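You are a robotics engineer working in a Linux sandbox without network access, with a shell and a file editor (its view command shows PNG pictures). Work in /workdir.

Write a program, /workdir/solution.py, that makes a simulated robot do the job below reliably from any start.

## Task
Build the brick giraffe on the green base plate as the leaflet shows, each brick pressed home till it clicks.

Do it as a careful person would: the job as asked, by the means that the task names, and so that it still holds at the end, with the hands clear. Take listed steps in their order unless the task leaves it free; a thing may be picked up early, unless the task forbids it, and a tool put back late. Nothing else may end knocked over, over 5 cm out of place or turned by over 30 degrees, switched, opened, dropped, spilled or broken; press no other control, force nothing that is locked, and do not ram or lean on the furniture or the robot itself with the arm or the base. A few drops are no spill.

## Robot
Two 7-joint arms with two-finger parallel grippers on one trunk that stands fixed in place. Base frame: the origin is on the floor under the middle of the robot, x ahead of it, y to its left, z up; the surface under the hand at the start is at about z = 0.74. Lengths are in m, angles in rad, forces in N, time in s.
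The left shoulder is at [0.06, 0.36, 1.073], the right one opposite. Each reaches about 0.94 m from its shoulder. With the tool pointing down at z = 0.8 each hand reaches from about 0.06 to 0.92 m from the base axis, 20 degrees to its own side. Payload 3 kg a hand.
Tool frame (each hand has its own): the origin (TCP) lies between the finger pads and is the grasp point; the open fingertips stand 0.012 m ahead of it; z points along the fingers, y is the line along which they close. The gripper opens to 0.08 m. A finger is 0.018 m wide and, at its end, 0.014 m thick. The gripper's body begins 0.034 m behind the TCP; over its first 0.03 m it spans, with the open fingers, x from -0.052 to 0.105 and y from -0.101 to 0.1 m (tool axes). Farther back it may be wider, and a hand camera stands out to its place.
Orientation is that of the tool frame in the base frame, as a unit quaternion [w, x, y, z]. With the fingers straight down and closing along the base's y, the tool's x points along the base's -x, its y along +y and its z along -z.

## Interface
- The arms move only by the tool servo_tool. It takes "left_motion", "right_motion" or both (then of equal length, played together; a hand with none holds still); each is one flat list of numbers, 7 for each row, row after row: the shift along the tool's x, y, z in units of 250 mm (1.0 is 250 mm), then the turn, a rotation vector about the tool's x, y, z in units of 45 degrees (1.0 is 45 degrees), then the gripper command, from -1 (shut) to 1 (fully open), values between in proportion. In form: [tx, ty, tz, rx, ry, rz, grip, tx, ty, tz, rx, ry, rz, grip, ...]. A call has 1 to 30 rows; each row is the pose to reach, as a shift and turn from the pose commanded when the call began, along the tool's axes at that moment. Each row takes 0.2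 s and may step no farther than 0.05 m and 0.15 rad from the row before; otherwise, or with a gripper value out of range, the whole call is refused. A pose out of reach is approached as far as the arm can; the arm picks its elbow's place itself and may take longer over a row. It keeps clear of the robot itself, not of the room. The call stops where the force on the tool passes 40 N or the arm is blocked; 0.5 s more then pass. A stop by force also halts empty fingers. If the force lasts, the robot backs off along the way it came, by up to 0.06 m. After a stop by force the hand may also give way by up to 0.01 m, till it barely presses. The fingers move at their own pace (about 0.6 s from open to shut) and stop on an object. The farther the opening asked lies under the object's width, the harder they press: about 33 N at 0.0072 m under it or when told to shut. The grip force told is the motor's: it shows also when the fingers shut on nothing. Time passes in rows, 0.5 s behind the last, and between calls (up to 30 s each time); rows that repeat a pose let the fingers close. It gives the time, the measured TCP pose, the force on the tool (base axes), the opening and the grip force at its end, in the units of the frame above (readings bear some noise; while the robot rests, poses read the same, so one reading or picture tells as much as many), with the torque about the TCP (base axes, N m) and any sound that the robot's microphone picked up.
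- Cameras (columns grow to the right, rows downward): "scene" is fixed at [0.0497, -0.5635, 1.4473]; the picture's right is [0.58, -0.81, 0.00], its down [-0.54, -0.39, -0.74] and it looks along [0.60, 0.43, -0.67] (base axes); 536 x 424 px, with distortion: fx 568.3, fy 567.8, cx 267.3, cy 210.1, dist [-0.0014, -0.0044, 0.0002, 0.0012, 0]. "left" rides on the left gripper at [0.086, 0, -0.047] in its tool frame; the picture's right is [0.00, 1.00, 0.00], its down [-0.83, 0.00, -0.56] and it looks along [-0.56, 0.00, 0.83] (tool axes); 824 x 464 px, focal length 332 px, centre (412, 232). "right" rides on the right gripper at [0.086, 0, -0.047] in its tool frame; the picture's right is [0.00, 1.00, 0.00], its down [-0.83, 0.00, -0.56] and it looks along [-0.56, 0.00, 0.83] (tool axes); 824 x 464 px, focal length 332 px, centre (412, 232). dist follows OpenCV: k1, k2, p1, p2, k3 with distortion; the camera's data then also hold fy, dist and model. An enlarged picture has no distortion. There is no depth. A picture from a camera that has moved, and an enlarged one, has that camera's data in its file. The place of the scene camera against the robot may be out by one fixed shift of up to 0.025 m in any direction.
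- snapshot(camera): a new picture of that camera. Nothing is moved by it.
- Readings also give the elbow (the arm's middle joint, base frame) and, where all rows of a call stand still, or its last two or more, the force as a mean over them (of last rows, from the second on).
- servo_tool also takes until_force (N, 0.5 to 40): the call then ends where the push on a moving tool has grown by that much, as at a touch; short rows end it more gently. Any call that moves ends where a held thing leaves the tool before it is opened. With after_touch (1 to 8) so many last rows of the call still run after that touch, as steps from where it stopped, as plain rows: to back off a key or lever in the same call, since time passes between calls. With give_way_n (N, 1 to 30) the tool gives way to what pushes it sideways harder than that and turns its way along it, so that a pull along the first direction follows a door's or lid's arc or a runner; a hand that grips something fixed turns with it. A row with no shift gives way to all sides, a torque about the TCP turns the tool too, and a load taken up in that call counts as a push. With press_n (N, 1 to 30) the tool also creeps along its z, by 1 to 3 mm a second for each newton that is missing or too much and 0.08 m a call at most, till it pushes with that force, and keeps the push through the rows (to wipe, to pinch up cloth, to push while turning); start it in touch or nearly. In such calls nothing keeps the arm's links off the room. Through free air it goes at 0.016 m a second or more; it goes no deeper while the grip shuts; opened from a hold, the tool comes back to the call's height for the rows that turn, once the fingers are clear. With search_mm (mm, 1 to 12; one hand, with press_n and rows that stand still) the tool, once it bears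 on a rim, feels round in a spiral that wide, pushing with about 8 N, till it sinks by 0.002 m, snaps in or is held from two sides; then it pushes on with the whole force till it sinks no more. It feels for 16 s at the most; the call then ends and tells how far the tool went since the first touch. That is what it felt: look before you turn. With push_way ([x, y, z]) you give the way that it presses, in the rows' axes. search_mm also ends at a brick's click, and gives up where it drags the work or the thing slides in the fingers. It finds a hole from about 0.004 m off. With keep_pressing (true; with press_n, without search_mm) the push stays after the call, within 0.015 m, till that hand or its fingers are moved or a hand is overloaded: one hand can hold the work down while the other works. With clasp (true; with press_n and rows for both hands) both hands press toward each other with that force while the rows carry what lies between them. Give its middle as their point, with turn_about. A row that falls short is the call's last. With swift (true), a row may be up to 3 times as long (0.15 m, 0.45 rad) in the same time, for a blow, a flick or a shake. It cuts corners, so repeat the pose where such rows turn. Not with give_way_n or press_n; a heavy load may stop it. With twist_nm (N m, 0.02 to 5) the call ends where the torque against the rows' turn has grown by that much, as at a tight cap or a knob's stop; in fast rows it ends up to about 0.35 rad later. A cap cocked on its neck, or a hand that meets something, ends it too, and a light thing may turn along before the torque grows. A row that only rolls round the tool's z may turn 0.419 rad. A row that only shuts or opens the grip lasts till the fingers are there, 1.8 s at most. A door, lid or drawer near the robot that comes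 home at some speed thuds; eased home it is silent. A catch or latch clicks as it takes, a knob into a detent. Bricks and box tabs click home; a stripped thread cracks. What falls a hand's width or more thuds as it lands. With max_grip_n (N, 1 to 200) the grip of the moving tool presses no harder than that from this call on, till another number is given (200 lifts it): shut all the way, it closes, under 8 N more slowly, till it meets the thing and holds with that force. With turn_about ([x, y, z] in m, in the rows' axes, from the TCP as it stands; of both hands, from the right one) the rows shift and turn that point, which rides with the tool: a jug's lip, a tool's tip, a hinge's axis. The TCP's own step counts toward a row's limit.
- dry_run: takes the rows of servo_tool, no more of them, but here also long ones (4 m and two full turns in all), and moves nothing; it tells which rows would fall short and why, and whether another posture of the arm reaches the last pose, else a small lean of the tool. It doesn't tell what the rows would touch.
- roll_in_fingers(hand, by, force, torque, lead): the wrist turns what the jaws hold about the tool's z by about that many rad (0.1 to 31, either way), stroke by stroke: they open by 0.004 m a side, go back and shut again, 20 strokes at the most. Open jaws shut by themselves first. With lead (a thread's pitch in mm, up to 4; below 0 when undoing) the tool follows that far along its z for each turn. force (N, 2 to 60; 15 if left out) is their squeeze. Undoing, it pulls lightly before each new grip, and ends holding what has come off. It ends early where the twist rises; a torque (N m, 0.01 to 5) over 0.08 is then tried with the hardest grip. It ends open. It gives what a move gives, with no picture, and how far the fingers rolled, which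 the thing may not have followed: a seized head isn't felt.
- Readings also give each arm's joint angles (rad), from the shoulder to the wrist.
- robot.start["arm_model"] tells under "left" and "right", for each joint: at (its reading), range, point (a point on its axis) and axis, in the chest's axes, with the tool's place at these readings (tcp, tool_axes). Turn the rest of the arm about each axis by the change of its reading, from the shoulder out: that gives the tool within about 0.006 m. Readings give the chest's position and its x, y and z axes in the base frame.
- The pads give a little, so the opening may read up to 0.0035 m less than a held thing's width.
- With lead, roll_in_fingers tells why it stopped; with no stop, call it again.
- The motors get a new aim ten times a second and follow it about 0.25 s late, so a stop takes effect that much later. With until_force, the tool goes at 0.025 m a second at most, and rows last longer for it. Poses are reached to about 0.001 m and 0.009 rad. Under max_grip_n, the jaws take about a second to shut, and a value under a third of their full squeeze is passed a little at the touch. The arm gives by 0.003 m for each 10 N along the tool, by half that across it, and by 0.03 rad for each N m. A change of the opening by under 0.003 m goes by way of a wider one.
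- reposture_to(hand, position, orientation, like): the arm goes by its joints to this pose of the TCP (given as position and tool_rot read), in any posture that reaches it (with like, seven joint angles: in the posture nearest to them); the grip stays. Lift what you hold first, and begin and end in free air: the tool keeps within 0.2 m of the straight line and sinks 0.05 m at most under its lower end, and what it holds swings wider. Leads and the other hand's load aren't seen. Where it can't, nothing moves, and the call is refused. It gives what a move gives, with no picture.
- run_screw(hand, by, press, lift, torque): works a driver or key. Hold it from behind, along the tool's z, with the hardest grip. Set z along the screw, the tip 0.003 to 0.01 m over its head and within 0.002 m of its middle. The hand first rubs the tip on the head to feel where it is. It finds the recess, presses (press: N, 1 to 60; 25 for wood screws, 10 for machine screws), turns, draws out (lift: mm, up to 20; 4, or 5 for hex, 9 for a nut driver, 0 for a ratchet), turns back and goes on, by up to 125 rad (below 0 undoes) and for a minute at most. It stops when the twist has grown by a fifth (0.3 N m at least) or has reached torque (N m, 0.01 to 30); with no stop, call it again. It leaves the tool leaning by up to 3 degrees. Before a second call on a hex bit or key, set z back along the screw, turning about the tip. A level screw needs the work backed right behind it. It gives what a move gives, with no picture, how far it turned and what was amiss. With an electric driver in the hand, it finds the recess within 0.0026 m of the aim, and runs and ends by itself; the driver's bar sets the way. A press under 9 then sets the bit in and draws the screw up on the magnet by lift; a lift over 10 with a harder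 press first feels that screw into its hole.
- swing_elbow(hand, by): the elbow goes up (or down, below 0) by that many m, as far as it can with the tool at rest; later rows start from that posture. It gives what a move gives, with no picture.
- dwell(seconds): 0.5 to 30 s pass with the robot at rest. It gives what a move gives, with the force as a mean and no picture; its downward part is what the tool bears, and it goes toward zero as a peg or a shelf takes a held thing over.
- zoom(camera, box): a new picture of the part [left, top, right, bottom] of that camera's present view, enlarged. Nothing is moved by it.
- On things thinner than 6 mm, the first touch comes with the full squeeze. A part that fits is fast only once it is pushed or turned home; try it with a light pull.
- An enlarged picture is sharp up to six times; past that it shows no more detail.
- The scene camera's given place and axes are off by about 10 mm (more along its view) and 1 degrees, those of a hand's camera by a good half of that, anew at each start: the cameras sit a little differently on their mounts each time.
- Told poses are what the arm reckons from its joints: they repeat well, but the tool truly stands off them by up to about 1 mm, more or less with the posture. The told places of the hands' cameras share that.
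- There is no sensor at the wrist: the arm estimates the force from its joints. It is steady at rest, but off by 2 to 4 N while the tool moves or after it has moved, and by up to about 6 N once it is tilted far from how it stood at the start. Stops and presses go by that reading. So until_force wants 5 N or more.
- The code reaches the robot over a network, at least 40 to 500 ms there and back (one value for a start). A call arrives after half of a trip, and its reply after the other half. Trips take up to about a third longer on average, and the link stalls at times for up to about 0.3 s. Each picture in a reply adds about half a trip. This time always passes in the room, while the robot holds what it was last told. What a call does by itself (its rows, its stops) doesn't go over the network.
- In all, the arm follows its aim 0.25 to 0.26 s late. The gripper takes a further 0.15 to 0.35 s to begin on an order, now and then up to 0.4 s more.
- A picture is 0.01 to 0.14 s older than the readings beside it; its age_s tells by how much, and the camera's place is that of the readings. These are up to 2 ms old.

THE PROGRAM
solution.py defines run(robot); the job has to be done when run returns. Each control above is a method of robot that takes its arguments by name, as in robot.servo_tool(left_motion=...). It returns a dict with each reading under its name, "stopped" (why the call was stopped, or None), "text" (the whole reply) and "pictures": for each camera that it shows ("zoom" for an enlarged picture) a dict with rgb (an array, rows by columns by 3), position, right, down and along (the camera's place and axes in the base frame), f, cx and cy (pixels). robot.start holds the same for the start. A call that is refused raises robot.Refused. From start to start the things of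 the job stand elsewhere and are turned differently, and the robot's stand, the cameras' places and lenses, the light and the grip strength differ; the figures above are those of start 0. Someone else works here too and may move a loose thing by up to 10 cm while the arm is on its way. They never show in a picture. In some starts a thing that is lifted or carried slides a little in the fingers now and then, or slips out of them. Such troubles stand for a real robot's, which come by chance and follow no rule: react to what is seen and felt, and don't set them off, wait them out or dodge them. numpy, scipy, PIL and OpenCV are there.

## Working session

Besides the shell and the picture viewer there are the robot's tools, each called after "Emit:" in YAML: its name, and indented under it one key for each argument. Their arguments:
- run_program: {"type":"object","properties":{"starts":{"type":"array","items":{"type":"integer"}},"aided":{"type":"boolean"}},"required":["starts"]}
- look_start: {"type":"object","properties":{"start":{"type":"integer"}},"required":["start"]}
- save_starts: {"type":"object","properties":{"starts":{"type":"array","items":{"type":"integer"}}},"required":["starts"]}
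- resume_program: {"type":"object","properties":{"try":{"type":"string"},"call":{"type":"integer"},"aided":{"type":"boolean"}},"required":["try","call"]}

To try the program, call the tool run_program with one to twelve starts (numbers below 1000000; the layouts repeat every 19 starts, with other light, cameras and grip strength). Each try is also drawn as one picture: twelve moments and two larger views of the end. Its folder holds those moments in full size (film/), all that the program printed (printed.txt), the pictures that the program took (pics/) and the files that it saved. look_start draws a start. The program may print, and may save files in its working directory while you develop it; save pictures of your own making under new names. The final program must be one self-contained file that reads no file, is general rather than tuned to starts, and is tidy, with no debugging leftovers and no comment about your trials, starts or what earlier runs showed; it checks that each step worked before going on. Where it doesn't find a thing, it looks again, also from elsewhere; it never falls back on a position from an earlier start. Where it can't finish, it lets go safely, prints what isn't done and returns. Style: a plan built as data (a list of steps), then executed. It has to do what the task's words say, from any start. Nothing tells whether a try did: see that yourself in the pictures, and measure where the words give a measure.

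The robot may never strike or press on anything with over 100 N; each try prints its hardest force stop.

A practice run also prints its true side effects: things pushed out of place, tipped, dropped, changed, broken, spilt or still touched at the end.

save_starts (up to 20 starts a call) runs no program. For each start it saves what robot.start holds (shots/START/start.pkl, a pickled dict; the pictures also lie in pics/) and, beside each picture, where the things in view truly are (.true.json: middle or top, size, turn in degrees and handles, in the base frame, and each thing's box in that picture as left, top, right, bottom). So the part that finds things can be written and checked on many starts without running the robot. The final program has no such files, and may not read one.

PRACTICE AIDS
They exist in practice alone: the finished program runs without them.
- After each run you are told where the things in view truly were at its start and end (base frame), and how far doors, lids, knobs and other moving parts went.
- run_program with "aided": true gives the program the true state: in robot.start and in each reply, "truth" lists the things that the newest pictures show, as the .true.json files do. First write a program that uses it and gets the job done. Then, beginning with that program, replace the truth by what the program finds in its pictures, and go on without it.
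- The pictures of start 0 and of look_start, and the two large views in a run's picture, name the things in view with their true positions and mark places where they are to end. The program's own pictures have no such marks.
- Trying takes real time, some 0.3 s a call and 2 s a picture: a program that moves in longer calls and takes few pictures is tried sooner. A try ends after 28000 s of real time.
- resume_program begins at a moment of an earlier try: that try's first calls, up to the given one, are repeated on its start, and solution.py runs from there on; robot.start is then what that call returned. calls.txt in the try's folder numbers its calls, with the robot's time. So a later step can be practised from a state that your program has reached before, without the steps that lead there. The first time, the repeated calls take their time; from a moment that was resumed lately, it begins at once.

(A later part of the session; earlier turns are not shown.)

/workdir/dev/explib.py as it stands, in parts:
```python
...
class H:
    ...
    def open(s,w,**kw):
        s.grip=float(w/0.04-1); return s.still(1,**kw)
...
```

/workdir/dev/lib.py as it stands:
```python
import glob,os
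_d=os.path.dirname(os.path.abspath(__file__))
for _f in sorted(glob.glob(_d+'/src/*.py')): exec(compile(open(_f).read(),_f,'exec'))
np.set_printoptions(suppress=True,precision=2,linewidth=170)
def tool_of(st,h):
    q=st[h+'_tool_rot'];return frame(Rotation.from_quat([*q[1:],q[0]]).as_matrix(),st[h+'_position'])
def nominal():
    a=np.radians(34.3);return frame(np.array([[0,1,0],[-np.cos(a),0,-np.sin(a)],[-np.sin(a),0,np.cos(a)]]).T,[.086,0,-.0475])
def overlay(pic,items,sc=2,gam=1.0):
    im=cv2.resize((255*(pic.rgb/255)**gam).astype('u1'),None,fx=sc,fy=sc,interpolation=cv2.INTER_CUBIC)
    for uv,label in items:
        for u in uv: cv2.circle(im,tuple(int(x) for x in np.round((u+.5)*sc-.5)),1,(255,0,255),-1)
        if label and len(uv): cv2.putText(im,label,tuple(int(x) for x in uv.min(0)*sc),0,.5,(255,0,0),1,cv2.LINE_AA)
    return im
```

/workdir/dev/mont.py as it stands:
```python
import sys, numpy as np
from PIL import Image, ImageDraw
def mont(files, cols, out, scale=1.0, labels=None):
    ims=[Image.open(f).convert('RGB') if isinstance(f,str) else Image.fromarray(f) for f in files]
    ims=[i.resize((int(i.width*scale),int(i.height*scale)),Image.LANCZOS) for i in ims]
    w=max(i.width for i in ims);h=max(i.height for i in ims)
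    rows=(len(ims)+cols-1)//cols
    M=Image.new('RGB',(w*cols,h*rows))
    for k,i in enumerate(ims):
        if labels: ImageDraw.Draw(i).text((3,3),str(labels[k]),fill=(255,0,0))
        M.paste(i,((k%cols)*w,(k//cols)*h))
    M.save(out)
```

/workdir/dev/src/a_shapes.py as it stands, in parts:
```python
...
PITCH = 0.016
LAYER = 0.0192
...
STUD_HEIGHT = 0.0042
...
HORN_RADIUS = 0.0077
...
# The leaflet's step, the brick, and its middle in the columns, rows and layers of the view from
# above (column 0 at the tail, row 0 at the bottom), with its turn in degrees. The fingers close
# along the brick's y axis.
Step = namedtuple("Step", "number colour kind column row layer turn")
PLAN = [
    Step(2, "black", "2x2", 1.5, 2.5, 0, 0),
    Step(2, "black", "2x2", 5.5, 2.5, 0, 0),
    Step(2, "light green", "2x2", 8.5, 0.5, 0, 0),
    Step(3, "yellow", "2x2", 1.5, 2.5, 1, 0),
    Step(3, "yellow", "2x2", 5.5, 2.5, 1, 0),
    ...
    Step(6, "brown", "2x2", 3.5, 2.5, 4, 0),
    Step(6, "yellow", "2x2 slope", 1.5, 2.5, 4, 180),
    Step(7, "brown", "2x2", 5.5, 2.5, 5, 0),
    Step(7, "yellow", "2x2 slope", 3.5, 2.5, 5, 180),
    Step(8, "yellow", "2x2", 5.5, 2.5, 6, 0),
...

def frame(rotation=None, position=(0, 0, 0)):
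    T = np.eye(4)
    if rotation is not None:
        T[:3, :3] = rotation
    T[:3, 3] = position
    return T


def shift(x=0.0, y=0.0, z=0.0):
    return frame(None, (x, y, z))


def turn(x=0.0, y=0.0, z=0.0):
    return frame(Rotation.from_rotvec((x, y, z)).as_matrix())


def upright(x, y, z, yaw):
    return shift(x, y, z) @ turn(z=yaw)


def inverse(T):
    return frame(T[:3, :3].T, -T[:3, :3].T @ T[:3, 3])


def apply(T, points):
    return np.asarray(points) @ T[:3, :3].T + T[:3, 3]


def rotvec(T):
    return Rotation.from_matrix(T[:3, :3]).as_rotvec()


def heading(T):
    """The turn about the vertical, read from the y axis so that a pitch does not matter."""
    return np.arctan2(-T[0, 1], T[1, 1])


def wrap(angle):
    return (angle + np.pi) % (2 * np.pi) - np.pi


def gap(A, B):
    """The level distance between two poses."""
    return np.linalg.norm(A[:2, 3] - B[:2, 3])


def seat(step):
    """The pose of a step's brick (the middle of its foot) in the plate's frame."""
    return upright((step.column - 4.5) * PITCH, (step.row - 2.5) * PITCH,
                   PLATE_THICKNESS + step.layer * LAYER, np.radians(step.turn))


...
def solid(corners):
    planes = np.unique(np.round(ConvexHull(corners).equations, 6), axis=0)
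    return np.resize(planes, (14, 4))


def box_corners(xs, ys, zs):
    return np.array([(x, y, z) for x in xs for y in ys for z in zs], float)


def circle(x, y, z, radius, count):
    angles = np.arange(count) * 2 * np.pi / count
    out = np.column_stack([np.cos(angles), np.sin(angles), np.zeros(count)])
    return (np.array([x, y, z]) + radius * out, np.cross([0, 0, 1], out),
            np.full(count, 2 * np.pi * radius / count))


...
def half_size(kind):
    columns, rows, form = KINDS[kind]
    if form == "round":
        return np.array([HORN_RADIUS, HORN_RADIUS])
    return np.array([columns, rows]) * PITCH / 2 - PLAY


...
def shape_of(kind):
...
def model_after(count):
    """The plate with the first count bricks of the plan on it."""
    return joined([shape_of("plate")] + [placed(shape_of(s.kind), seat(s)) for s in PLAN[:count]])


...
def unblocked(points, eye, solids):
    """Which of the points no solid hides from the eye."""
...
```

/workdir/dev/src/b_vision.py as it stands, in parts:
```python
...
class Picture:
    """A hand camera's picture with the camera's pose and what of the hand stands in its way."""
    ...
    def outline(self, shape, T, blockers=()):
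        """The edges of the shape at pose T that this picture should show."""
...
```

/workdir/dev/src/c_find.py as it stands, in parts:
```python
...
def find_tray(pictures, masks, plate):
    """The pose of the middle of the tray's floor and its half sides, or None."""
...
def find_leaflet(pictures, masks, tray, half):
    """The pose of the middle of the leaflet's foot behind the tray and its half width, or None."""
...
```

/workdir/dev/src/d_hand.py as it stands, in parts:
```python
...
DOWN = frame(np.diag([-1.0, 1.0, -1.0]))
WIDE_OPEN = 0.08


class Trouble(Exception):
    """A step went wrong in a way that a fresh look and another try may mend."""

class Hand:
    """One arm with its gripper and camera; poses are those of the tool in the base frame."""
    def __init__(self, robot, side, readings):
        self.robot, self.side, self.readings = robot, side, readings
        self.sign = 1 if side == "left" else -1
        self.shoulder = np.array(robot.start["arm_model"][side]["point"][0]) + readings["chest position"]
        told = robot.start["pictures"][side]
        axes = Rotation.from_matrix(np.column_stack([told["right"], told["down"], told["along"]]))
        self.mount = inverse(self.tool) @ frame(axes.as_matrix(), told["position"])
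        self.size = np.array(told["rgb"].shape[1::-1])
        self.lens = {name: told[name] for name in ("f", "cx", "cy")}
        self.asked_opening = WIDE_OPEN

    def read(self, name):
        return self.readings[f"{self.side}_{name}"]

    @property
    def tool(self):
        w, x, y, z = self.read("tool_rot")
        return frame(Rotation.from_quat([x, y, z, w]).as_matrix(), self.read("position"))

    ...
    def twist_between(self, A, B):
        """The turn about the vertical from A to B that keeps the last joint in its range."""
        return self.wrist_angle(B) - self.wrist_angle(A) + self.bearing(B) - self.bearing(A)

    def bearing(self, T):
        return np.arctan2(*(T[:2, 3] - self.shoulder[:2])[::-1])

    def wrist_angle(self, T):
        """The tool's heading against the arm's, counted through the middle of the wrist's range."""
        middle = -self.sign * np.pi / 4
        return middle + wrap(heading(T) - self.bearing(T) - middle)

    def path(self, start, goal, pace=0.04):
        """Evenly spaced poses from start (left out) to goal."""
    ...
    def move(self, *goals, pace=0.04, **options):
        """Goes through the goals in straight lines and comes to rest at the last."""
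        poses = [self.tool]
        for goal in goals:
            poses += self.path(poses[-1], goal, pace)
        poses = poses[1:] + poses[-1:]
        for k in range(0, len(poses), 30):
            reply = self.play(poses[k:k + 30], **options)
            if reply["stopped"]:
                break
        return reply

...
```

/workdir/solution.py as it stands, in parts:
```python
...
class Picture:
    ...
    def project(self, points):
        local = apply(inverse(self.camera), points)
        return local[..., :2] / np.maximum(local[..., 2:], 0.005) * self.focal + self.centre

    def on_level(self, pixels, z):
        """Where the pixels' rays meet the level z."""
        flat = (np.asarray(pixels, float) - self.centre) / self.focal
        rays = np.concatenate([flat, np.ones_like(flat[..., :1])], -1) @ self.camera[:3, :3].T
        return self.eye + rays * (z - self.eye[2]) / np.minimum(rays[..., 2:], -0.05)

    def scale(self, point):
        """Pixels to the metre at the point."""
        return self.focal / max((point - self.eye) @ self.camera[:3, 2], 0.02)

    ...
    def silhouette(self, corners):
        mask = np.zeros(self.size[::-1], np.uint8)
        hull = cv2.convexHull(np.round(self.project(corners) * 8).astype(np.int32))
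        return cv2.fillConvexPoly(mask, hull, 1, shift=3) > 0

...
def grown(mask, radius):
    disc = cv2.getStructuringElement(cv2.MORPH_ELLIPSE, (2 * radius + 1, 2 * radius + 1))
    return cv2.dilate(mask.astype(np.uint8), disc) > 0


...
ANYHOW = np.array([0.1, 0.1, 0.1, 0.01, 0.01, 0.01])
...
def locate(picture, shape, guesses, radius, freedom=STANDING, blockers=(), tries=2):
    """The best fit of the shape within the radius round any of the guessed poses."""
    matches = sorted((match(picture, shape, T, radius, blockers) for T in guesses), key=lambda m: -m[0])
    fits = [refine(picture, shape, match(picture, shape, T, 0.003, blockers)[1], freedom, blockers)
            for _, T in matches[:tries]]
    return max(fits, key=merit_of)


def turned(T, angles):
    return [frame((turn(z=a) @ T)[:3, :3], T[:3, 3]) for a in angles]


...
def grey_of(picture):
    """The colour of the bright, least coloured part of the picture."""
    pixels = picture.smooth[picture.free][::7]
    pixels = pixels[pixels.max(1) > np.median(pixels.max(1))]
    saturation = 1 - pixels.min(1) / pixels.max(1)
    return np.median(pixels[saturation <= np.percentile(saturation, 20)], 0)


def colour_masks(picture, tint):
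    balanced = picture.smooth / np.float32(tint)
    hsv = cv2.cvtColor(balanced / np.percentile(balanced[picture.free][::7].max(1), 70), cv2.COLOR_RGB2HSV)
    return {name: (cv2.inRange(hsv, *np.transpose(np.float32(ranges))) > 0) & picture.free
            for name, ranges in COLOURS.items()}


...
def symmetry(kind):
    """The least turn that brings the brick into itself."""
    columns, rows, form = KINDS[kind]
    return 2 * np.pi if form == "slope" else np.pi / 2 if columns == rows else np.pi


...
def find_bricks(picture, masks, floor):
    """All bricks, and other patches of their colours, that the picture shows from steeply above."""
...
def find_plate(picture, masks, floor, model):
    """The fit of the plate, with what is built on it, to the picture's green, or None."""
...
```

```bash
cd /workdir && python3 - <<'E'
import re
p='dev/src/a_shapes.py';s=open(p).read()
s=s.replace('''# above (column 0 at the tail, row 0 at the bottom), with its turn in degrees. The fingers close
# along the brick's y axis.
Step = namedtuple("Step", "number colour kind column row layer turn")''','''# above (column 0 at the tail, row 0 at the bottom), with its turn in degrees and the place along
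# its length where the fingers take it so as to press right over what carries it.
Step = namedtuple("Step", "number colour kind column row layer turn grip", defaults=(0, 0.0))''')
s=re.sub(r', (\d+), 0\),',r', \1),',s[:s.index('# ----',s.index('PLAN = ['))])+s[s.index('# ----',s.index('PLAN = [')):]
s=s.replace('4, 180),','4, 180, -0.003),').replace('5, 180),','5, 180, -0.003),').replace('6, 2.5, 9),','6, 2.5, 9, 0, -0.008),').replace('6, 2.5, 10),','6, 2.5, 10, 0, -0.008),').replace('11, 90)','11)')
open(p,'w').write(s)
print(s[s.index('Step ='):s.index('def frame')])

p='dev/src/d_hand.py';s=open(p).read()
s=s.replace('''WIDE_OPEN = 0.08
''','''WIDE_OPEN = 0.08
WRIST_BACK, WRIST_ASIDE = 0.207, 0.088
LONGEST_STRETCH = 0.703
WRIST_RANGE = 2.35
''')
s=s.replace('''        self.asked_opening = WIDE_OPEN

''','''        self.asked_opening = WIDE_OPEN
        self.parking = upright(0.36, 0.56 * self.sign, 1.1, 0) @ DOWN
        self.tint = np.ones(3)

''',1)
s=s.replace('''        """The tool's heading against the arm's, counted through the middle of the wrist's range."""
        middle = -self.sign * np.pi / 4
        return middle + wrap(heading(T) - self.bearing(T) - middle)
''','''        """The tool's heading against the arm's, from the middle of the wrist's range."""
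        return wrap(heading(T) - self.bearing(T) + self.sign * np.pi / 4)

    def wrist(self, T):
        """Where the forearm ends when the tool is at T."""
        above = apply(T, (0, 0, -WRIST_BACK))
        back = np.cross(T[:3, 2], np.cross(self.shoulder - above, T[:3, 2]))
        return above + WRIST_ASIDE * back / np.linalg.norm(back)

    def stretch(self, T):
        return np.linalg.norm(self.wrist(T) - self.shoulder)

    def reaches(self, T):
        return self.stretch(T) < LONGEST_STRETCH and abs(self.wrist_angle(T)) < WRIST_RANGE

    def within_reach(self, T):
        """The pose, drawn toward the shoulder as far as it takes to reach it."""
        while self.stretch(T) > LONGEST_STRETCH and gap(T, shift(*self.shoulder)) > 0.3:
            T = shift(*-0.004 * turn(z=self.bearing(T))[:3, 0]) @ T
        return T

    def viewpoint(self, point, yaw, tilt, distance):
        """The pose from which the camera looks at the point; a tilt makes it look more steeply."""
        return upright(*point, yaw) @ turn(y=tilt) @ DOWN @ shift(*-apply(self.mount, (0, 0, distance)))
''')
s=s.replace('''        """Goes through the goals in straight lines and comes to rest at the last."""
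        poses = [self.tool]
        for goal in goals:
            poses += self.path(poses[-1], goal, pace)
        poses = poses[1:] + poses[-1:]
        for k in range(0, len(poses), 30):''','''        """Goes through the goals in straight lines, with a short rest at each."""
        poses = [self.tool]
        for goal in goals:
            poses += self.path(poses[-1], goal, pace) + [goal]
        for k in range(1, len(poses), 30):''')
open(p,'w').write(s)
E
cat > dev/src/e_scene.py <<'E'


# ----------------------------------------------------------------- the scene and the room in it

TRAY_THICKNESS = 0.009
RIM_WIDTH, RIM_HEIGHT = 0.005, 0.004
LEAFLET_LENGTH, LEAFLET_LEAN = 0.3, np.radians(30)
FOREARM_RADIUS = 0.1


def grid(half, z, spacing):
    return box_corners(*(np.linspace(-h, h, 2 + int(2 * h / spacing)) for h in half), (z,))


@functools.cache
def roof_of(kind):
    """Points all over a brick at the height of its studs; a patch of unknown kind counts as large."""
    if kind is None:
        return grid((0.02, 0.02), 2 * PITCH, 0.006)
    if kind == "horn":
        return circle(0, 0, LAYER + STUD_HEIGHT, HORN_RADIUS, 16)[0]
    return grid(half_size(kind), shape_of(kind).corners[:, 2].max(), 0.006)


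def hand_boxes(shut, opened, margin=0.0, load=None):
    """The low and high corners of boxes, endless toward the wrist, that hold the hand with its
    fingers anywhere between two openings, and its load (corners in the tool's frame)."""
    boxes = [((-0.06, -0.109), (0.048, 0.109), -0.027), ((0.0, -0.038), (0.115, 0.038), -0.027),
             ((-0.095, -0.095), (0.095, 0.095), -0.09)]
    for front, thickness in ((0.0128, 0.0163), (-0.004, 0.021), (-0.012, 0.028), (-0.022, 0.038)):
        inner, outer = shut / 2, opened / 2 + thickness
        boxes += [((-0.0113, inner), (0.0113, outer), front), ((-0.0113, -outer), (0.0113, -inner), front)]
    if load is not None:
        boxes.append((load[:, :2].min(0), load[:, :2].max(0), load[:, 2].max()))
    return (np.array([(*low, -np.inf) for low, _, _ in boxes]) - margin,
            np.array([(*high, front) for _, high, front in boxes]) + margin)


class Scene:
    """What is known of the things on the table."""

    def __init__(self, plate):
        self.plate, self.built, self.bricks = plate, 0, []
        self.tray = self.tray_half = self.leaflet = self.fixtures = None

    def note_furniture(self, pictures, masks):
        """Finds the tray and the leaflet; if that is not seen, a wall behind the tray stands for it."""
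        found = find_tray(pictures, masks, self.plate)
        if found is None:
            raise Trouble("the tray is not to be seen")
        self.tray, self.tray_half = found
        a, b = self.tray_half + RIM_WIDTH / 2
        rims = [apply(shift(x, y), grid(half, RIM_HEIGHT, 0.006)) for side in (-1, 1)
                for x, y, half in ((side * a, 0, (RIM_WIDTH / 2, b)), (0, side * b, (a, RIM_WIDTH / 2)))]
        foot, half_width = find_leaflet(pictures, masks, *found) or (self.tray @ shift(a + 0.03), b + 0.1)
        sheet = foot @ shift(z=-TRAY_THICKNESS) @ turn(y=LEAFLET_LEAN - np.pi / 2) @ shift(LEAFLET_LENGTH / 2)
        half = LEAFLET_LENGTH / 2, max(half_width, 0.21) + 0.01
        self.leaflet = apply(sheet, np.vstack([grid(half, z, 1) for z in (-0.01, 0)]))
        self.fixtures = np.vstack([apply(self.tray, np.vstack(rims)), apply(sheet, grid(half, 0.003, 0.012))])

    def level(self, points):
        """The height of the tray's floor or of the table under the points."""
        on_tray = (abs(apply(inverse(self.tray), points)[..., :2]) < self.tray_half + RIM_WIDTH).all(-1)
        return self.tray[2, 3] - TRAY_THICKNESS * ~on_tray

    def obstacles(self, without=(), built=None):
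        """Points on top of everything but the given bricks, with so many steps built."""
        steps = PLAN[:self.built if built is None else built]
        return np.vstack([self.fixtures, apply(self.plate, roof_of("plate"))]
                         + [apply(self.plate @ seat(step), roof_of(step.kind)) for step in steps]
                         + [apply(b.pose, roof_of(b.kind)) for b in self.bricks if b not in without])

    def room(self, hand, T, boxes, obstacles):
        """How much room the hand at T and its forearm leave, up to 0.01 m; 0 where they touch."""
        low, high = boxes
        corners = apply(T, np.column_stack([np.r_[low[:, 0], high[:, 0]], np.r_[low[:, 1], high[:, 1]],
                                            np.tile(high[:, 2], 2)]))
        if (corners[:, 2] < self.level(corners)).any():
            return 0.0
        wrist = hand.wrist(T)
        tall = obstacles[obstacles[:, 2] > wrist[2] - FOREARM_RADIUS, :2] - wrist[:2]
        back = -turn(z=hand.bearing(T))[:2, 0]
        if (np.linalg.norm(tall - np.clip(tall @ back, 0, 0.3)[:, None] * back, axis=1) < FOREARM_RADIUS).any():
            return 0.0
        near = (obstacles[:, 2] > corners[:, 2].min() - 0.01) & (abs(obstacles[:, :2] - T[:2, 3]) < 0.25).all(1)
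        local = apply(inverse(T), obstacles[near])[:, None]
        outside = np.maximum(np.maximum(low - local, local - high), 0)
        return np.sqrt((outside ** 2).sum(2).min(initial=0.01 ** 2))

    def route(self, hand, goal, load=None):
        """The corners of the lowest free way from where the hand is to the goal."""
        start, obstacles = hand.tool, self.obstacles()
        boxes = hand_boxes(0, max(hand.opening, hand.asked_opening), 0.012, load)
        for height in np.arange(min(start[2, 3], goal[2, 3]), 1.25, 0.02):
            over = [hand.within_reach(shift(z=height - T[2, 3]) @ T) if height > T[2, 3] else T for T in (start, goal)]
            if all(self.room(hand, T, boxes, obstacles) for T in hand.path(*over, pace=0.015)):
                return [T for T in over if T is not start and T is not goal] + [goal]
        raise Trouble("there is no free way for the hand")

    def note_bricks(self, picture, masks):
        """Takes in the loose bricks of a picture; of two views of one brick the better counts."""
        tower = [apply(self.plate @ seat(step), shape_of(step.kind).corners) for step in PLAN[:self.built]]
        hidden = np.any([picture.silhouette(c) for c in tower] + [np.zeros_like(picture.free)], 0)
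        hidden = grown(hidden, 1 + round(0.003 * picture.scale(self.plate[:3, 3])))
        leaflet = solid(self.leaflet)[None]
        for brick in find_bricks(picture, {name: mask & ~hidden for name, mask in masks.items()}, self.tray[2, 3]):
            middle = apply(brick.pose, (0, 0, LAYER / 2))
            if not unblocked(middle[None], picture.eye, leaflet)[0]:
                continue
            level = self.level(middle)
            brick.pose = shift(*picture.on_level(picture.project(middle), level + LAYER / 2) - middle) @ brick.pose
            twins = [b for b in self.bricks if gap(b.pose, brick.pose) < 0.012 + max(map(radius_of, (b, brick)))]
            if all(brick.merit > b.merit for b in twins):
                self.bricks = [b for b in self.bricks if b not in twins] + [brick]

    def missing(self):
        """How many bricks of each colour and kind are still needed and not known."""
        return (Counter((step.colour, step.kind) for step in PLAN[self.built:])
                - Counter((brick.colour, brick.kind) for brick in self.bricks))


def radius_of(brick):
    return half_size(brick.kind or "2x2").mean()
E
cat > dev/src/f_planner.py <<'E'


# ------------------------------------------------------------------------------- choosing grasps

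GRIP_HEIGHT = 0.018
HOVER = 0.04

# The tool's pose in the brick's frame (grip), the turn of the brick into itself that goes before
# it, the opening on the way down, and how awkward all this is.
Grasp = namedtuple("Grasp", "hand brick spin grip opening cost")


def width_of(kind):
    return 2 * half_size(kind)[1]


def grips(kind, offsets, heights, pitches=(0,)):
    """Poses of the tool in a brick's frame, each with a cost, the plainest first."""
    quarter_turns = (0, 1, 2, 3) if kind in ("2x2", "horn") else (0, 2)
    return [(shift(x, 0, z) @ turn(z=k * np.pi / 2) @ turn(y=pitch) @ DOWN,
             abs(pitch) + 40 * abs(z - GRIP_HEIGHT) + 10 * abs(x - offsets[0]))
            for pitch in pitches for z in heights for x in offsets for k in quarter_turns]


def pressing_grips(step):
    return grips(step.kind, [step.grip], (GRIP_HEIGHT, GRIP_HEIGHT + 0.003))


def carrying_grips(kind):
    offsets = {"2x6": (0, -0.02, 0.02), "2x3": (0, -0.01, 0.01), "2x2 slope": (-0.004, -0.009),
               "2x3 slope": (-0.008, -0.015)}.get(kind, (0,))
    return grips(kind, offsets, GRIP_HEIGHT + np.array([0, 0.004, 0.008]), (0, -0.2, 0.2, -0.4, 0.4))


def awkwardness(hand, T):
    """Grows toward the ends of the arm's reach and of the wrist's range."""
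    return 6 * max(hand.stretch(T) - 0.63, 0) + 0.3 * max(abs(hand.wrist_angle(T)) - 1.6, 0)


def grasps(scene, hand, brick, choices, obstacles):
    """The ways in which the hand can take the brick with one of the grips."""
    if gap(brick.pose, shift(*hand.shoulder)) > 0.95:
        return
    width = width_of(brick.kind)
    for grip, cost in choices:
        for angle in np.arange(0, 6.2, np.pi / 6 if brick.kind == "horn" else symmetry(brick.kind)):
            T = brick.pose @ turn(z=angle) @ grip
            for spare in (0.014, 0.007) if hand.reaches(T) else ():
                room = scene.room(hand, T, hand_boxes(width, width + spare), obstacles)
                if room:
                    tightness = 60 * max(0.003 - room, 0) + 40 * (0.014 - spare)
                    yield Grasp(hand, brick, turn(z=angle), grip, width + spare, cost + tightness + awkwardness(hand, T))
                    break


def fits(scene, hand, kind, T, obstacles):
    """Whether the hand can reach T with such a brick and open there."""
    width = width_of(kind)
    return (hand.reaches(T) and hand.reaches(shift(z=HOVER) @ T)
            and scene.room(hand, T, hand_boxes(width, width + 0.012), obstacles) > 0)


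def building_grasps(scene, hands, brick, index):
    """The grasps with which a hand can both take the brick and press it on, as that step of the plan."""
    step, obstacles = PLAN[index], scene.obstacles([brick], index)
    goal = scene.plate @ seat(step)
    for hand in hands:
        choices = [(grip, cost + awkwardness(hand, goal @ grip)) for grip, cost in pressing_grips(step)
                   if fits(scene, hand, step.kind, goal @ grip, obstacles)]
        for grasp in grasps(scene, hand, brick, choices, obstacles):
            start, end = brick.pose @ grasp.spin @ grasp.grip, goal @ grasp.grip
            twist = abs(hand.twist_between(hand.tool, start)) + abs(hand.twist_between(start, end))
            yield grasp._replace(cost=grasp.cost + 0.04 * twist + 0.3 * gap(hand.tool, start) + gap(start, end))


def carrying_grasps(scene, hands, brick, built=None, without=()):
    obstacles = scene.obstacles([brick, *without], built)
    return (g for hand in hands for g in grasps(scene, hand, brick, carrying_grips(brick.kind), obstacles))


def cheapest(options):
    return min(options, key=lambda option: option.cost, default=None)


def free_spots(scene, hand, brick, grip):
    """Poses on the tray, the nearest to the plate first, where the hand can put the brick down."""
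    obstacles = scene.obstacles([brick])
    spots = apply(scene.tray, grid(scene.tray_half - 0.045, 0, 0.025))
    free = np.linalg.norm(spots[:, None, :2] - obstacles[:, :2], axis=2).min(1)
    spots = spots[free > np.linalg.norm(half_size(brick.kind)) + 0.018]
    for spot in sorted(spots, key=lambda spot: np.linalg.norm(spot - scene.plate[:3, 3])):
        for angle in (0, 0.8, -0.8, 1.6, -1.6):
            pose = upright(*spot, hand.bearing(shift(*spot)) + angle - heading(grip))
            if fits(scene, hand, brick.kind, pose @ grip, obstacles):
                yield pose


def handy(scene, hands, brick):
    """Whether the brick can be built in from where it lies, however late that may be."""
    last = max(k for k, step in enumerate(PLAN) if (step.colour, step.kind) == (brick.colour, brick.kind))
    return any(grasp.cost < 1.2 for grasp in building_grasps(scene, hands, brick, max(last, scene.built)))


def better_place(scene, hands, brick):
    """A grasp and a free spot that make the brick handy, or None."""
    lying = brick.pose
    for hand in hands:
        grasp = cheapest(carrying_grasps(scene, [hand], brick))
        try:
            for brick.pose in free_spots(scene, hand, brick, grasp.grip) if grasp else ():
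                if handy(scene, hands, brick):
                    return grasp, brick.pose
        finally:
            brick.pose = lying
    return None


def next_action(scene, hands):
    """The grasp to make next and where to lay that brick aside; None there means to build it in."""
    step = PLAN[scene.built]
    wanted = [b for b in scene.bricks if (b.colour, b.kind) == (step.colour, step.kind)]
    if not wanted:
        raise Trouble(f"no {step.colour} {step.kind} is to be seen")
    direct = cheapest(g for brick in wanted for g in building_grasps(scene, hands, brick, scene.built))
    if direct:
        threatened = [b for b in scene.bricks if b.kind and b is not direct.brick
                      and not any(carrying_grasps(scene, hands, b, scene.built + 1, [direct.brick]))]
        return next(filter(None, (better_place(scene, hands, b) for b in threatened)), (direct, None))
    in_the_way = [b for b in scene.bricks if b.kind and any(0 < gap(b.pose, w.pose) < 0.1 for w in wanted)]
    for brick in wanted + in_the_way:
        found = better_place(scene, sorted(hands, key=lambda hand: hand.stretch(brick.pose @ DOWN)), brick)
        if found:
            return found
    raise Trouble(f"no {step.colour} {step.kind} can be taken")
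E
cat > dev/src/g_builder.py <<'E'


# ---------------------------------------------------------------------------- doing the job

OVERVIEWS = [(0.48, 0.2), (0.58, 0.17), (0.38, 0.3)]
CALIBRATION_VIEWS = np.radians([(-115, -10), (-45, 25), (35, 20), (115, 0)])
SURVEY_LANES = (-0.39, -0.13, 0.13, 0.39)
SURVEY_TILT = 0.26


class Builder:
    def __init__(self, robot):
        readings = dict(robot.start)
        self.hands = [Hand(robot, side, readings) for side in ("left", "right")]
        self.scene = None
        self.held = None

    # -- moving

    def travel(self, hand, goal):
        """Moves the hand to the goal by a free way, with the other arm out of it."""
        for other in self.hands:
            if other is not hand and goal is not hand.parking and gap(other.tool, other.parking) > 0.03:
                self.travel(other, other.parking)
        load = apply(self.held.hold, shape_of(self.held.brick.kind).corners) if self.held and self.held.hand is hand else None
        reply = hand.move(*self.scene.route(hand, goal, load))
        if reply["stopped"] or np.linalg.norm(hand.tool[:3, 3] - goal[:3, 3]) > 0.015:
            raise Trouble(f"the {hand.side} hand did not get where it was sent ({reply['stopped']})")

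    def view_from(self, hand, pose, points=None):
        """A picture from the pose, or from as near it as there is room and reach."""
        boxes, obstacles = hand_boxes(0, WIDE_OPEN, 0.02), self.scene.obstacles()
        while not self.scene.room(hand, hand.within_reach(pose), boxes, obstacles):
            pose = shift(z=0.01) @ pose
        hand.asked_opening = WIDE_OPEN
        self.travel(hand, hand.within_reach(pose))
        return hand.look(points)

    def nearest_hand(self, pose):
        return min(self.hands, key=lambda hand: gap(pose, shift(*hand.shoulder)))

    # -- looking

    def take_bearings(self):
        """Finds the plate, the tray and the leaflet from high above."""
        pictures, masks = [], []
        for x, y in OVERVIEWS:
            for hand in self.hands:
                hand.move(shift(z=max(1.1 - hand.tool[2, 3], 0)) @ hand.tool,
                          upright(x, y * hand.sign, 1.1, 0) @ turn(y=SURVEY_TILT) @ DOWN)
            for hand in self.hands:
                pictures.append(hand.look())
                hand.tint = grey_of(pictures[-1])
                masks.append(colour_masks(pictures[-1], hand.tint))
            fits = [find_plate(p, m, TABLE + TRAY_THICKNESS, model_after(0)) for p, m in zip(pictures[-2:], masks[-2:])]
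            if any(fits):
                plate = max(filter(None, fits), key=merit_of).pose
                self.scene = Scene(upright(*plate[:2, 3], TABLE + TRAY_THICKNESS, heading(plate)))
                self.scene.note_furniture(pictures, masks)
                return
        raise Trouble("the base plate is not to be seen")

    def calibrate(self, hand):
        """Finds how the camera sits on the hand from four views of the plate."""
        scene, pictures = self.scene, []
        for angle, tilt in CALIBRATION_VIEWS:
            yaw = hand.bearing(scene.plate) - hand.sign * (np.pi / 4 + angle)
            pictures.append(self.view_from(hand, hand.viewpoint(scene.plate[:3, 3], yaw, tilt, 0.19)))
        plate = scene.plate
        for radius in (0.024, 0.005):
            sightings = []
            for picture in pictures:
                picture.camera = picture.tool @ hand.mount
                fit = locate(picture, model_after(0), turned(plate, (-0.02, 0, 0.02)), radius, ANYHOW)
                if fit.support > 0.45:
                    sightings.append((picture.tool, inverse(picture.camera) @ fit.pose))
            if len(sightings) < 3:
                raise Trouble("the base plate is not where it was seen")
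            mount, plate, misfit = solve_mount(hand.mount, sightings)
            if misfit < 2:
                hand.mount = mount
        if misfit >= 2:
            raise Trouble("the views of the base plate disagree")
        scene.plate = plate

    def survey(self):
        """Finds the loose bricks, looking from more places and more closely while some are missing."""
        scene, pictures, masks = self.scene, [], []
        scene.bricks = []
        lanes = sorted(SURVEY_LANES, key=lambda y: y * np.sign(sum(gap(h.tool, h.parking) * -h.sign for h in self.hands)))
        for y in lanes:
            hand = self.nearest_hand(shift(y=y))
            middle = scene.tray[0, 3] - np.tan(heading(scene.tray)) * (y - scene.tray[1, 3])
            pictures.append(self.view_from(hand, hand.viewpoint((middle - 0.04, y, scene.tray[2, 3]), 0, SURVEY_TILT, 0.35)))
            masks.append(colour_masks(pictures[-1], hand.tint))
        scene.note_furniture(pictures, masks)
        for picture, mask in zip(pictures, masks):
            scene.note_bricks(picture, mask)

    def prepare(self):
        self.take_bearings()
        for hand in sorted(self.hands, key=lambda hand: -gap(self.scene.plate, shift(*hand.shoulder))):
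            self.calibrate(hand)
        self.survey()
E
sed -i 's/^TRAY_THICKNESS = 0.009/TABLE = 0.74\nTRAY_THICKNESS = 0.009/' dev/src/e_scene.py
cat > dev/dbg.py <<'E'


import pickle,time,traceback
LOG=[]
np.set_printoptions(suppress=True,precision=2,linewidth=190)
def show(T): return f'{np.round(T[:3,3]*1e3,1)} r{np.round(np.degrees(rotvec(T)),1)}'
_look=Hand.look
def look(self,points=None):
    pic=_look(self,points)
    LOG.append(dict(hand=self.side,time=self.readings['time'],pic=dict(rgb=pic.rgb.astype('u1'),f=pic.focal,cx=pic.centre[0],cy=pic.centre[1]),tool=pic.tool,mount=self.mount,opening=self.opening,tint=self.tint,elbow=self.read('elbow'),joints=self.read('joint angles')))
    return pic
Hand.look=look
_sm=solve_mount
def solve_mount(m,s):
    r=_sm(m,s);print('mount',len(s),show(r[0]),'plate',show(r[1]),round(r[2],2));return r
def dump(b):
    sc=b.scene
    st=None if sc is None else dict(vars(sc),bricks=[vars(x) for x in sc.bricks])
    pickle.dump(dict(log=LOG,scene=st,mounts={h.side:h.mount for h in b.hands}),open('log.pkl','wb'))
E
cat > dev/exp3.py <<'E'
def run(robot):
    b=Builder(robot);t0=time.time()
    try:
        b.prepare()
        sc=b.scene
        print('tray',show(sc.tray),sc.tray_half*1e3,'missing',dict(sc.missing()),'n',len(sc.bricks),'unknown',[(x.colour,np.round(x.pose[:2,3],3)) for x in sc.bricks if x.kind is None])
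    except Exception: traceback.print_exc()
    finally:
        dump(b);print('real',time.time()-t0,'sim',b.hands[0].readings['time'], time.time()%10000)
E
cat dev/src/*.py dev/dbg.py dev/exp3.py > solution.py; python3 -c "import solution"
```

```text
Step = namedtuple("Step", "number colour kind column row layer turn grip", defaults=(0, 0.0))
PLAN = [
    Step(2, "black", "2x2", 1.5, 2.5, 0),
    Step(2, "black", "2x2", 5.5, 2.5, 0),
    Step(2, "light green", "2x2", 8.5, 0.5, 0),
    Step(3, "yellow", "2x2", 1.5, 2.5, 1),
    Step(3, "yellow", "2x2", 5.5, 2.5, 1),
    Step(4, "yellow", "2x2", 1.5, 2.5, 2),
    Step(4, "yellow", "2x2", 5.5, 2.5, 2),
    Step(5, "yellow", "2x6", 3.5, 2.5, 3),
    Step(6, "yellow", "2x2", 5.5, 2.5, 4),
    Step(6, "brown", "2x2", 3.5, 2.5, 4),
    Step(6, "yellow", "2x2 slope", 1.5, 2.5, 4, 180, -0.003),
    Step(7, "brown", "2x2", 5.5, 2.5, 5),
    Step(7, "yellow", "2x2 slope", 3.5, 2.5, 5, 180, -0.003),
    Step(8, "yellow", "2x2", 5.5, 2.5, 6),
    Step(8, "brown", "2x2", 5.5, 2.5, 7),
    Step(9, "yellow", "2x2", 5.5, 2.5, 8),
    Step(9, "yellow", "2x3", 6, 2.5, 9, 0, -0.008),
    Step(10, "yellow", "2x3 slope", 6, 2.5, 10, 0, -0.008),
    Step(11, "black", "horn", 5, 2, 11),
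    Step(11, "black", "horn", 5, 3, 11),
]

# --------------------------------------------------------------------- poses (4 x 4 matrices)
```

Emit:
run_program:
  starts: [0,5,12]

```text
start 0: the program ran to its end; ended at 28 s after 13 calls; force stops 0; side effects: none; picture: runs/007_start0/film.png
truly, at the start (base frame, m): green base plate middle [0.619, -0.155, 0.754], turned -80.0 degrees; black two-by-two brick middle [0.748, -0.082, 0.761], turned 17.0 degrees; black two-by-two brick middle [0.702, -0.46, 0.761], turned -33.0 degrees; light green two-by-two brick middle [0.728, -0.321, 0.761], turned -17.0 degrees; yellow two-by-two brick middle [0.519, -0.151, 0.761], turned 43.0 degrees; yellow two-by-two brick middle [0.601, -0.416, 0.761], turned 135.0 degrees; yellow two-by-two brick middle [0.55, 0.368, 0.752], turned -97.0 degrees; yellow two-by-two brick middle [0.719, -0.003, 0.761], turned 69.0 degrees; yellow two-by-six brick middle [0.551, 0.235, 0.761], turned 148.0 degrees; yellow two-by-two sloped brick middle [0.439, 0.099, 0.752], turned -14.0 degrees; brown two-by-two brick middle [0.658, 0.226, 0.761], turned 74.0 degrees; yellow two-by-two brick middle [0.76, -0.194, 0.761], turned 172.0 degrees; yellow two-by-two sloped brick middle [0.584, 0.005, 0.761], turned 84.0 degrees; brown two-by-two brick middle [0.712, -0.172, 0.761], turned -9.0 degrees; yellow two-by-two brick middle [0.73, 0.139, 0.761], turned 169.0 degrees; brown two-by-two brick middle [0.638, 0.173, 0.761], turned -68.0 degrees
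truly, at the end (base frame, m): green base plate middle [0.619, -0.155, 0.754], turned -80.0 degrees; black two-by-two brick middle [0.748, -0.082, 0.761], turned 17.0 degrees; black two-by-two brick middle [0.702, -0.46, 0.761], turned -33.0 degrees; light green two-by-two brick middle [0.728, -0.321, 0.761], turned -17.0 degrees; yellow two-by-two brick middle [0.519, -0.151, 0.761], turned 43.0 degrees; yellow two-by-two brick middle [0.601, -0.416, 0.761], turned 135.0 degrees; yellow two-by-two brick middle [0.719, -0.003, 0.761], turned 69.0 degrees; yellow two-by-six brick middle [0.551, 0.235, 0.761], turned 148.0 degrees; yellow two-by-two sloped brick middle [0.439, 0.099, 0.752], turned -14.0 degrees; yellow two-by-two brick middle [0.76, -0.194, 0.761], turned 172.0 degrees; yellow two-by-two sloped brick middle [0.584, 0.005, 0.761], turned 84.0 degrees; brown two-by-two brick middle [0.712, -0.172, 0.761], turned -9.0 degrees; yellow two-by-two brick middle [0.73, 0.139, 0.761], turned 169.0 degrees; brown two-by-two brick middle [0.638, 0.173, 0.761], turned -68.0 degrees; yellow two-by-three brick middle [0.55, -0.287, 0.761], turned -81.0 degrees; yellow two-by-three sloped brick middle [0.502, -0.017, 0.761], turned -80.0 degrees
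mount 4 [ 83.3  -6.  -37.9] r[-26.3 -26.6  86.5] plate [ 617.8 -146.2  743.4] r[  0.    0.  100.9] 9.55
Traceback (most recent call last):
  File "solution.py", line 1147, in run
    b.prepare()
    ~~~~~~~~~^^
  File "solution.py", line 1123, in prepare
    self.calibrate(hand)
    ~~~~~~~~~~~~~~^^^^^^
  File "solution.py", line 1098, in calibrate
    raise Trouble("the base plate is not where it was seen")
<run_path>.Trouble: the base plate is not where it was seen
real 62.35770034790039 sim 27.2 1544.970460653305

start 5: the program ran to its end; ended at 54 s after 22 calls; force stops 0; side effects: none; picture: runs/007_start5/film.png
truly, at the start (base frame, m): green base plate middle [0.708, -0.137, 0.754], turned 91.0 degrees; black two-by-two brick middle [0.734, -0.349, 0.761], turned -66.0 degrees; black two-by-two brick middle [0.829, -0.118, 0.761], turned 21.0 degrees; light green two-by-two brick middle [0.801, -0.307, 0.761], turned -43.0 degrees; yellow two-by-two brick middle [0.59, -0.421, 0.761], turned 103.0 degrees; yellow two-by-two brick middle [0.808, -0.198, 0.761], turned 84.0 degrees; yellow two-by-two brick middle [0.819, 0.044, 0.761], turned 35.0 degrees; yellow two-by-two brick middle [0.84, -0.043, 0.761], turned -11.0 degrees; yellow two-by-six brick middle [0.692, 0.15, 0.761], turned 84.0 degrees; yellow two-by-two sloped brick middle [0.739, 0.361, 0.752], turned -85.0 degrees; brown two-by-two brick middle [0.605, -0.096, 0.761], turned -26.0 degrees; yellow two-by-two brick middle [0.855, 0.208, 0.761], turned 169.0 degrees; yellow two-by-two sloped brick middle [0.815, 0.391, 0.752], turned 7.0 degrees; brown two-by-two brick middle [0.766, -0.462, 0.761], turned -71.0 degrees; yellow two-by-two brick middle [0.678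, 0.237, 0.761], turned 98.0 degrees; brown two-by-two brick middle [0.788, 0.14, 0.761], turned -5.0 degrees
truly, at the end (base frame, m): green base plate middle [0.708, -0.137, 0.754], turned 91.0 degrees; black two-by-two brick middle [0.829, -0.118, 0.761], turned 21.0 degrees; yellow two-by-two brick middle [0.59, -0.421, 0.761], turned 103.0 degrees; yellow two-by-two brick middle [0.808, -0.198, 0.761], turned 84.0 degrees; yellow two-by-two brick middle [0.819, 0.044, 0.761], turned 35.0 degrees; yellow two-by-two brick middle [0.84, -0.043, 0.761], turned -11.0 degrees; yellow two-by-six brick middle [0.692, 0.15, 0.761], turned 84.0 degrees; yellow two-by-two sloped brick middle [0.739, 0.361, 0.752], turned -85.0 degrees; brown two-by-two brick middle [0.605, -0.096, 0.761], turned -26.0 degrees; yellow two-by-two brick middle [0.855, 0.208, 0.761], turned 169.0 degrees; yellow two-by-two sloped brick middle [0.815, 0.391, 0.752], turned 7.0 degrees; yellow two-by-two brick middle [0.678, 0.237, 0.761], turned 98.0 degrees; brown two-by-two brick middle [0.788, 0.14, 0.761], turned -5.0 degrees; yellow two-by-two brick middle [0.684, 0.341, 0.752], turned 134.0 degrees; yellow two-by-three brick middle [0.545, -0.335, 0.752], turned 90.0 degrees; yellow two-by-three sloped brick middle [0.755, 0.056, 0.761], turned 0.0 degrees
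mount 4 [ 88.8   3.6 -46.2] r[-27.  -27.   86.7] plate [ 708.3 -134.8  745.7] r[ 0.   0.  91.3] 10.64
mount 4 [ 88.8   3.5 -46.3] r[-27.  -27.   86.8] plate [ 708.3 -135.   745.7] r[ 0.   0.  91.2] 0.65
Traceback (most recent call last):
  File "solution.py", line 1147, in run
    b.prepare()
    ~~~~~~~~~^^
  File "solution.py", line 1123, in prepare
    self.calibrate(hand)
    ~~~~~~~~~~~~~~^^^^^^
  File "solution.py", line 1098, in calibrate
    raise Trouble("the base plate is not where it was seen")
<run_path>.Trouble: the base plate is not where it was seen
real 101.24697136878967 sim 53.5 1585.5874300003052

start 12: the program ran to its end; ended at 28 s after 13 calls; force stops 0; side effects: none; picture: runs/007_start12/film.png
truly, at the start (base frame, m): green base plate middle [0.707, -0.148, 0.754], turned 91.0 degrees; black two-by-two brick middle [0.838, -0.433, 0.761], turned -1.0 degrees; black two-by-two brick middle [0.616, -0.491, 0.761], turned 56.0 degrees; light green two-by-two brick middle [0.837, -0.292, 0.761], turned 22.0 degrees; yellow two-by-two brick middle [0.541, -0.498, 0.752], turned 37.0 degrees; yellow two-by-two brick middle [0.829, -0.219, 0.761], turned 139.0 degrees; yellow two-by-two brick middle [0.718, -0.024, 0.761], turned -6.0 degrees; yellow two-by-two brick middle [0.606, -0.401, 0.761], turned 42.0 degrees; yellow two-by-six brick middle [0.748, 0.323, 0.752], turned 41.0 degrees; yellow two-by-two sloped brick middle [0.543, 0.201, 0.752], turned 80.0 degrees; brown two-by-two brick middle [0.803, 0.128, 0.761], turned 95.0 degrees; yellow two-by-two brick middle [0.856, -0.105, 0.761], turned -115.0 degrees; yellow two-by-two sloped brick middle [0.839, 0.019, 0.761], turned -29.0 degrees; brown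 two-by-two brick middle [0.829, -0.372, 0.761], turned 139.0 degrees; yellow two-by-two brick middle [0.679, 0.22, 0.761], turned 138.0 degrees; brown two-by-two brick middle [0.622, -0.091, 0.761], turned 136.0 degrees
truly, at the end (base frame, m): green base plate middle [0.707, -0.148, 0.754], turned 91.0 degrees; black two-by-two brick middle [0.838, -0.433, 0.761], turned -1.0 degrees; black two-by-two brick middle [0.616, -0.491, 0.761], turned 56.0 degrees; light green two-by-two brick middle [0.837, -0.292, 0.761], turned 22.0 degrees; yellow two-by-two brick middle [0.541, -0.498, 0.752], turned 37.0 degrees; yellow two-by-two brick middle [0.829, -0.219, 0.761], turned 139.0 degrees; yellow two-by-two brick middle [0.718, -0.024, 0.761], turned -6.0 degrees; yellow two-by-two brick middle [0.606, -0.401, 0.761], turned 42.0 degrees; yellow two-by-six brick middle [0.748, 0.323, 0.752], turned 41.0 degrees; yellow two-by-two sloped brick middle [0.543, 0.201, 0.752], turned 80.0 degrees; brown two-by-two brick middle [0.803, 0.128, 0.761], turned 95.0 degrees; yellow two-by-two brick middle [0.856, -0.105, 0.761], turned -115.0 degrees; yellow two-by-two sloped brick middle [0.839, 0.019, 0.761], turned -29.0 degrees; brown two-by-two brick middle [0.829, -0.372, 0.761], turned 139.0 degrees; yellow two-by-two brick middle [0.679, 0.22, 0.761], turned 138.0 degrees; brown two-by-two brick middle [0.622, -0.091, 0.761], turned 136.0 degrees
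mount 3 [ 75.5  -3.4 -19.7] r[-26.6 -28.   87.5] plate [ 700.3 -152.8  714.3] r[ 0.   0.  91.2] 20.24
Traceback (most recent call last):
  File "solution.py", line 1147, in run
    b.prepare()
    ~~~~~~~~~^^
  File "solution.py", line 1123, in prepare
    self.calibrate(hand)
    ~~~~~~~~~~~~~~^^^^^^
  File "solution.py", line 1098, in calibrate
    raise Trouble("the base plate is not where it was seen")
<run_path>.Trouble: the base plate is not where it was seen
real 58.801894664764404 sim 27.4 1543.022869348526
```

```bash
cd /workdir && cat > dev/t9.py <<'E'
import sys,pickle;sys.path.insert(0,'dev')
from lib import *
from mont import mont
ims=[];lab=[]
for run,tp in(('007_start0',(.619,-.155,-80)),('007_start12',(.707,-.148,91)),('007_start5',(.708,-.137,91))):
    L=pickle.load(open(f'runs/{run}/log.pkl','rb'));print(run,L['scene']['plate'][:3,3],np.degrees(heading(L['scene']['plate'])))
    true=upright(tp[0],tp[1],.749,np.radians(tp[2]))
    for e in L['log'][2:]:
        pic=Picture(e['pic'],e['tool'],e['mount'],e['opening'])
        f=locate(pic,model_after(0),turned(true,(-.02,0,.02)),.024,ANYHOW)
        print(e['hand'],round(f.support,2),round(f.seen,2),(f.pose[:3,3]-true[:3,3])*1e3)
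        ims.append(overlay(pic,[(pic.outline(model_after(0),f.pose).pixels[::3],'')],1));lab.append(run)
mont(ims[:12],3,'dev/m1.png',.7,lab)
E
python3 dev/t9.py
```

```text
007_start0 [ 0.62 -0.15  0.75] 100.24072661555259
left 0.87 3.83 [-6.5   3.35  2.88]
left 0.8 3.28 [  6.   -10.95   5.19]
left 0.75 4.22 [  8.54 -17.68   4.7 ]
left 0.71 3.98 [-1.81  8.85  3.79]
007_start12 [ 0.71 -0.15  0.75] 91.59292323294322
left 0.43 3.79 [-1.88 -3.58 -1.32]
left 0.86 2.02 [-1.77 -0.09 -8.02]
left 0.6 4.25 [-1.08 17.95 -5.87]
left 0.45 3.91 [  2.43 -13.7   -2.38]
007_start5 [ 0.71 -0.14  0.75] 91.24012042443756
left 0.83 3.77 [ 3.87  1.38 -2.72]
left 0.82 2.2 [ 0.3  -2.01 -5.56]
left 0.83 4.11 [-3.56  0.61 -3.97]
left 0.68 4.13 [ -1.27 -11.26  -2.58]
right 0.51 3.81 [ 1.94 -8.83  1.82]
right 0.32 4.25 [14.33 21.32  2.59]
right 0.4 4.16 [-4.93 13.96  3.33]
right 0.32 3.94 [-11.55  -5.31   2.37]
```

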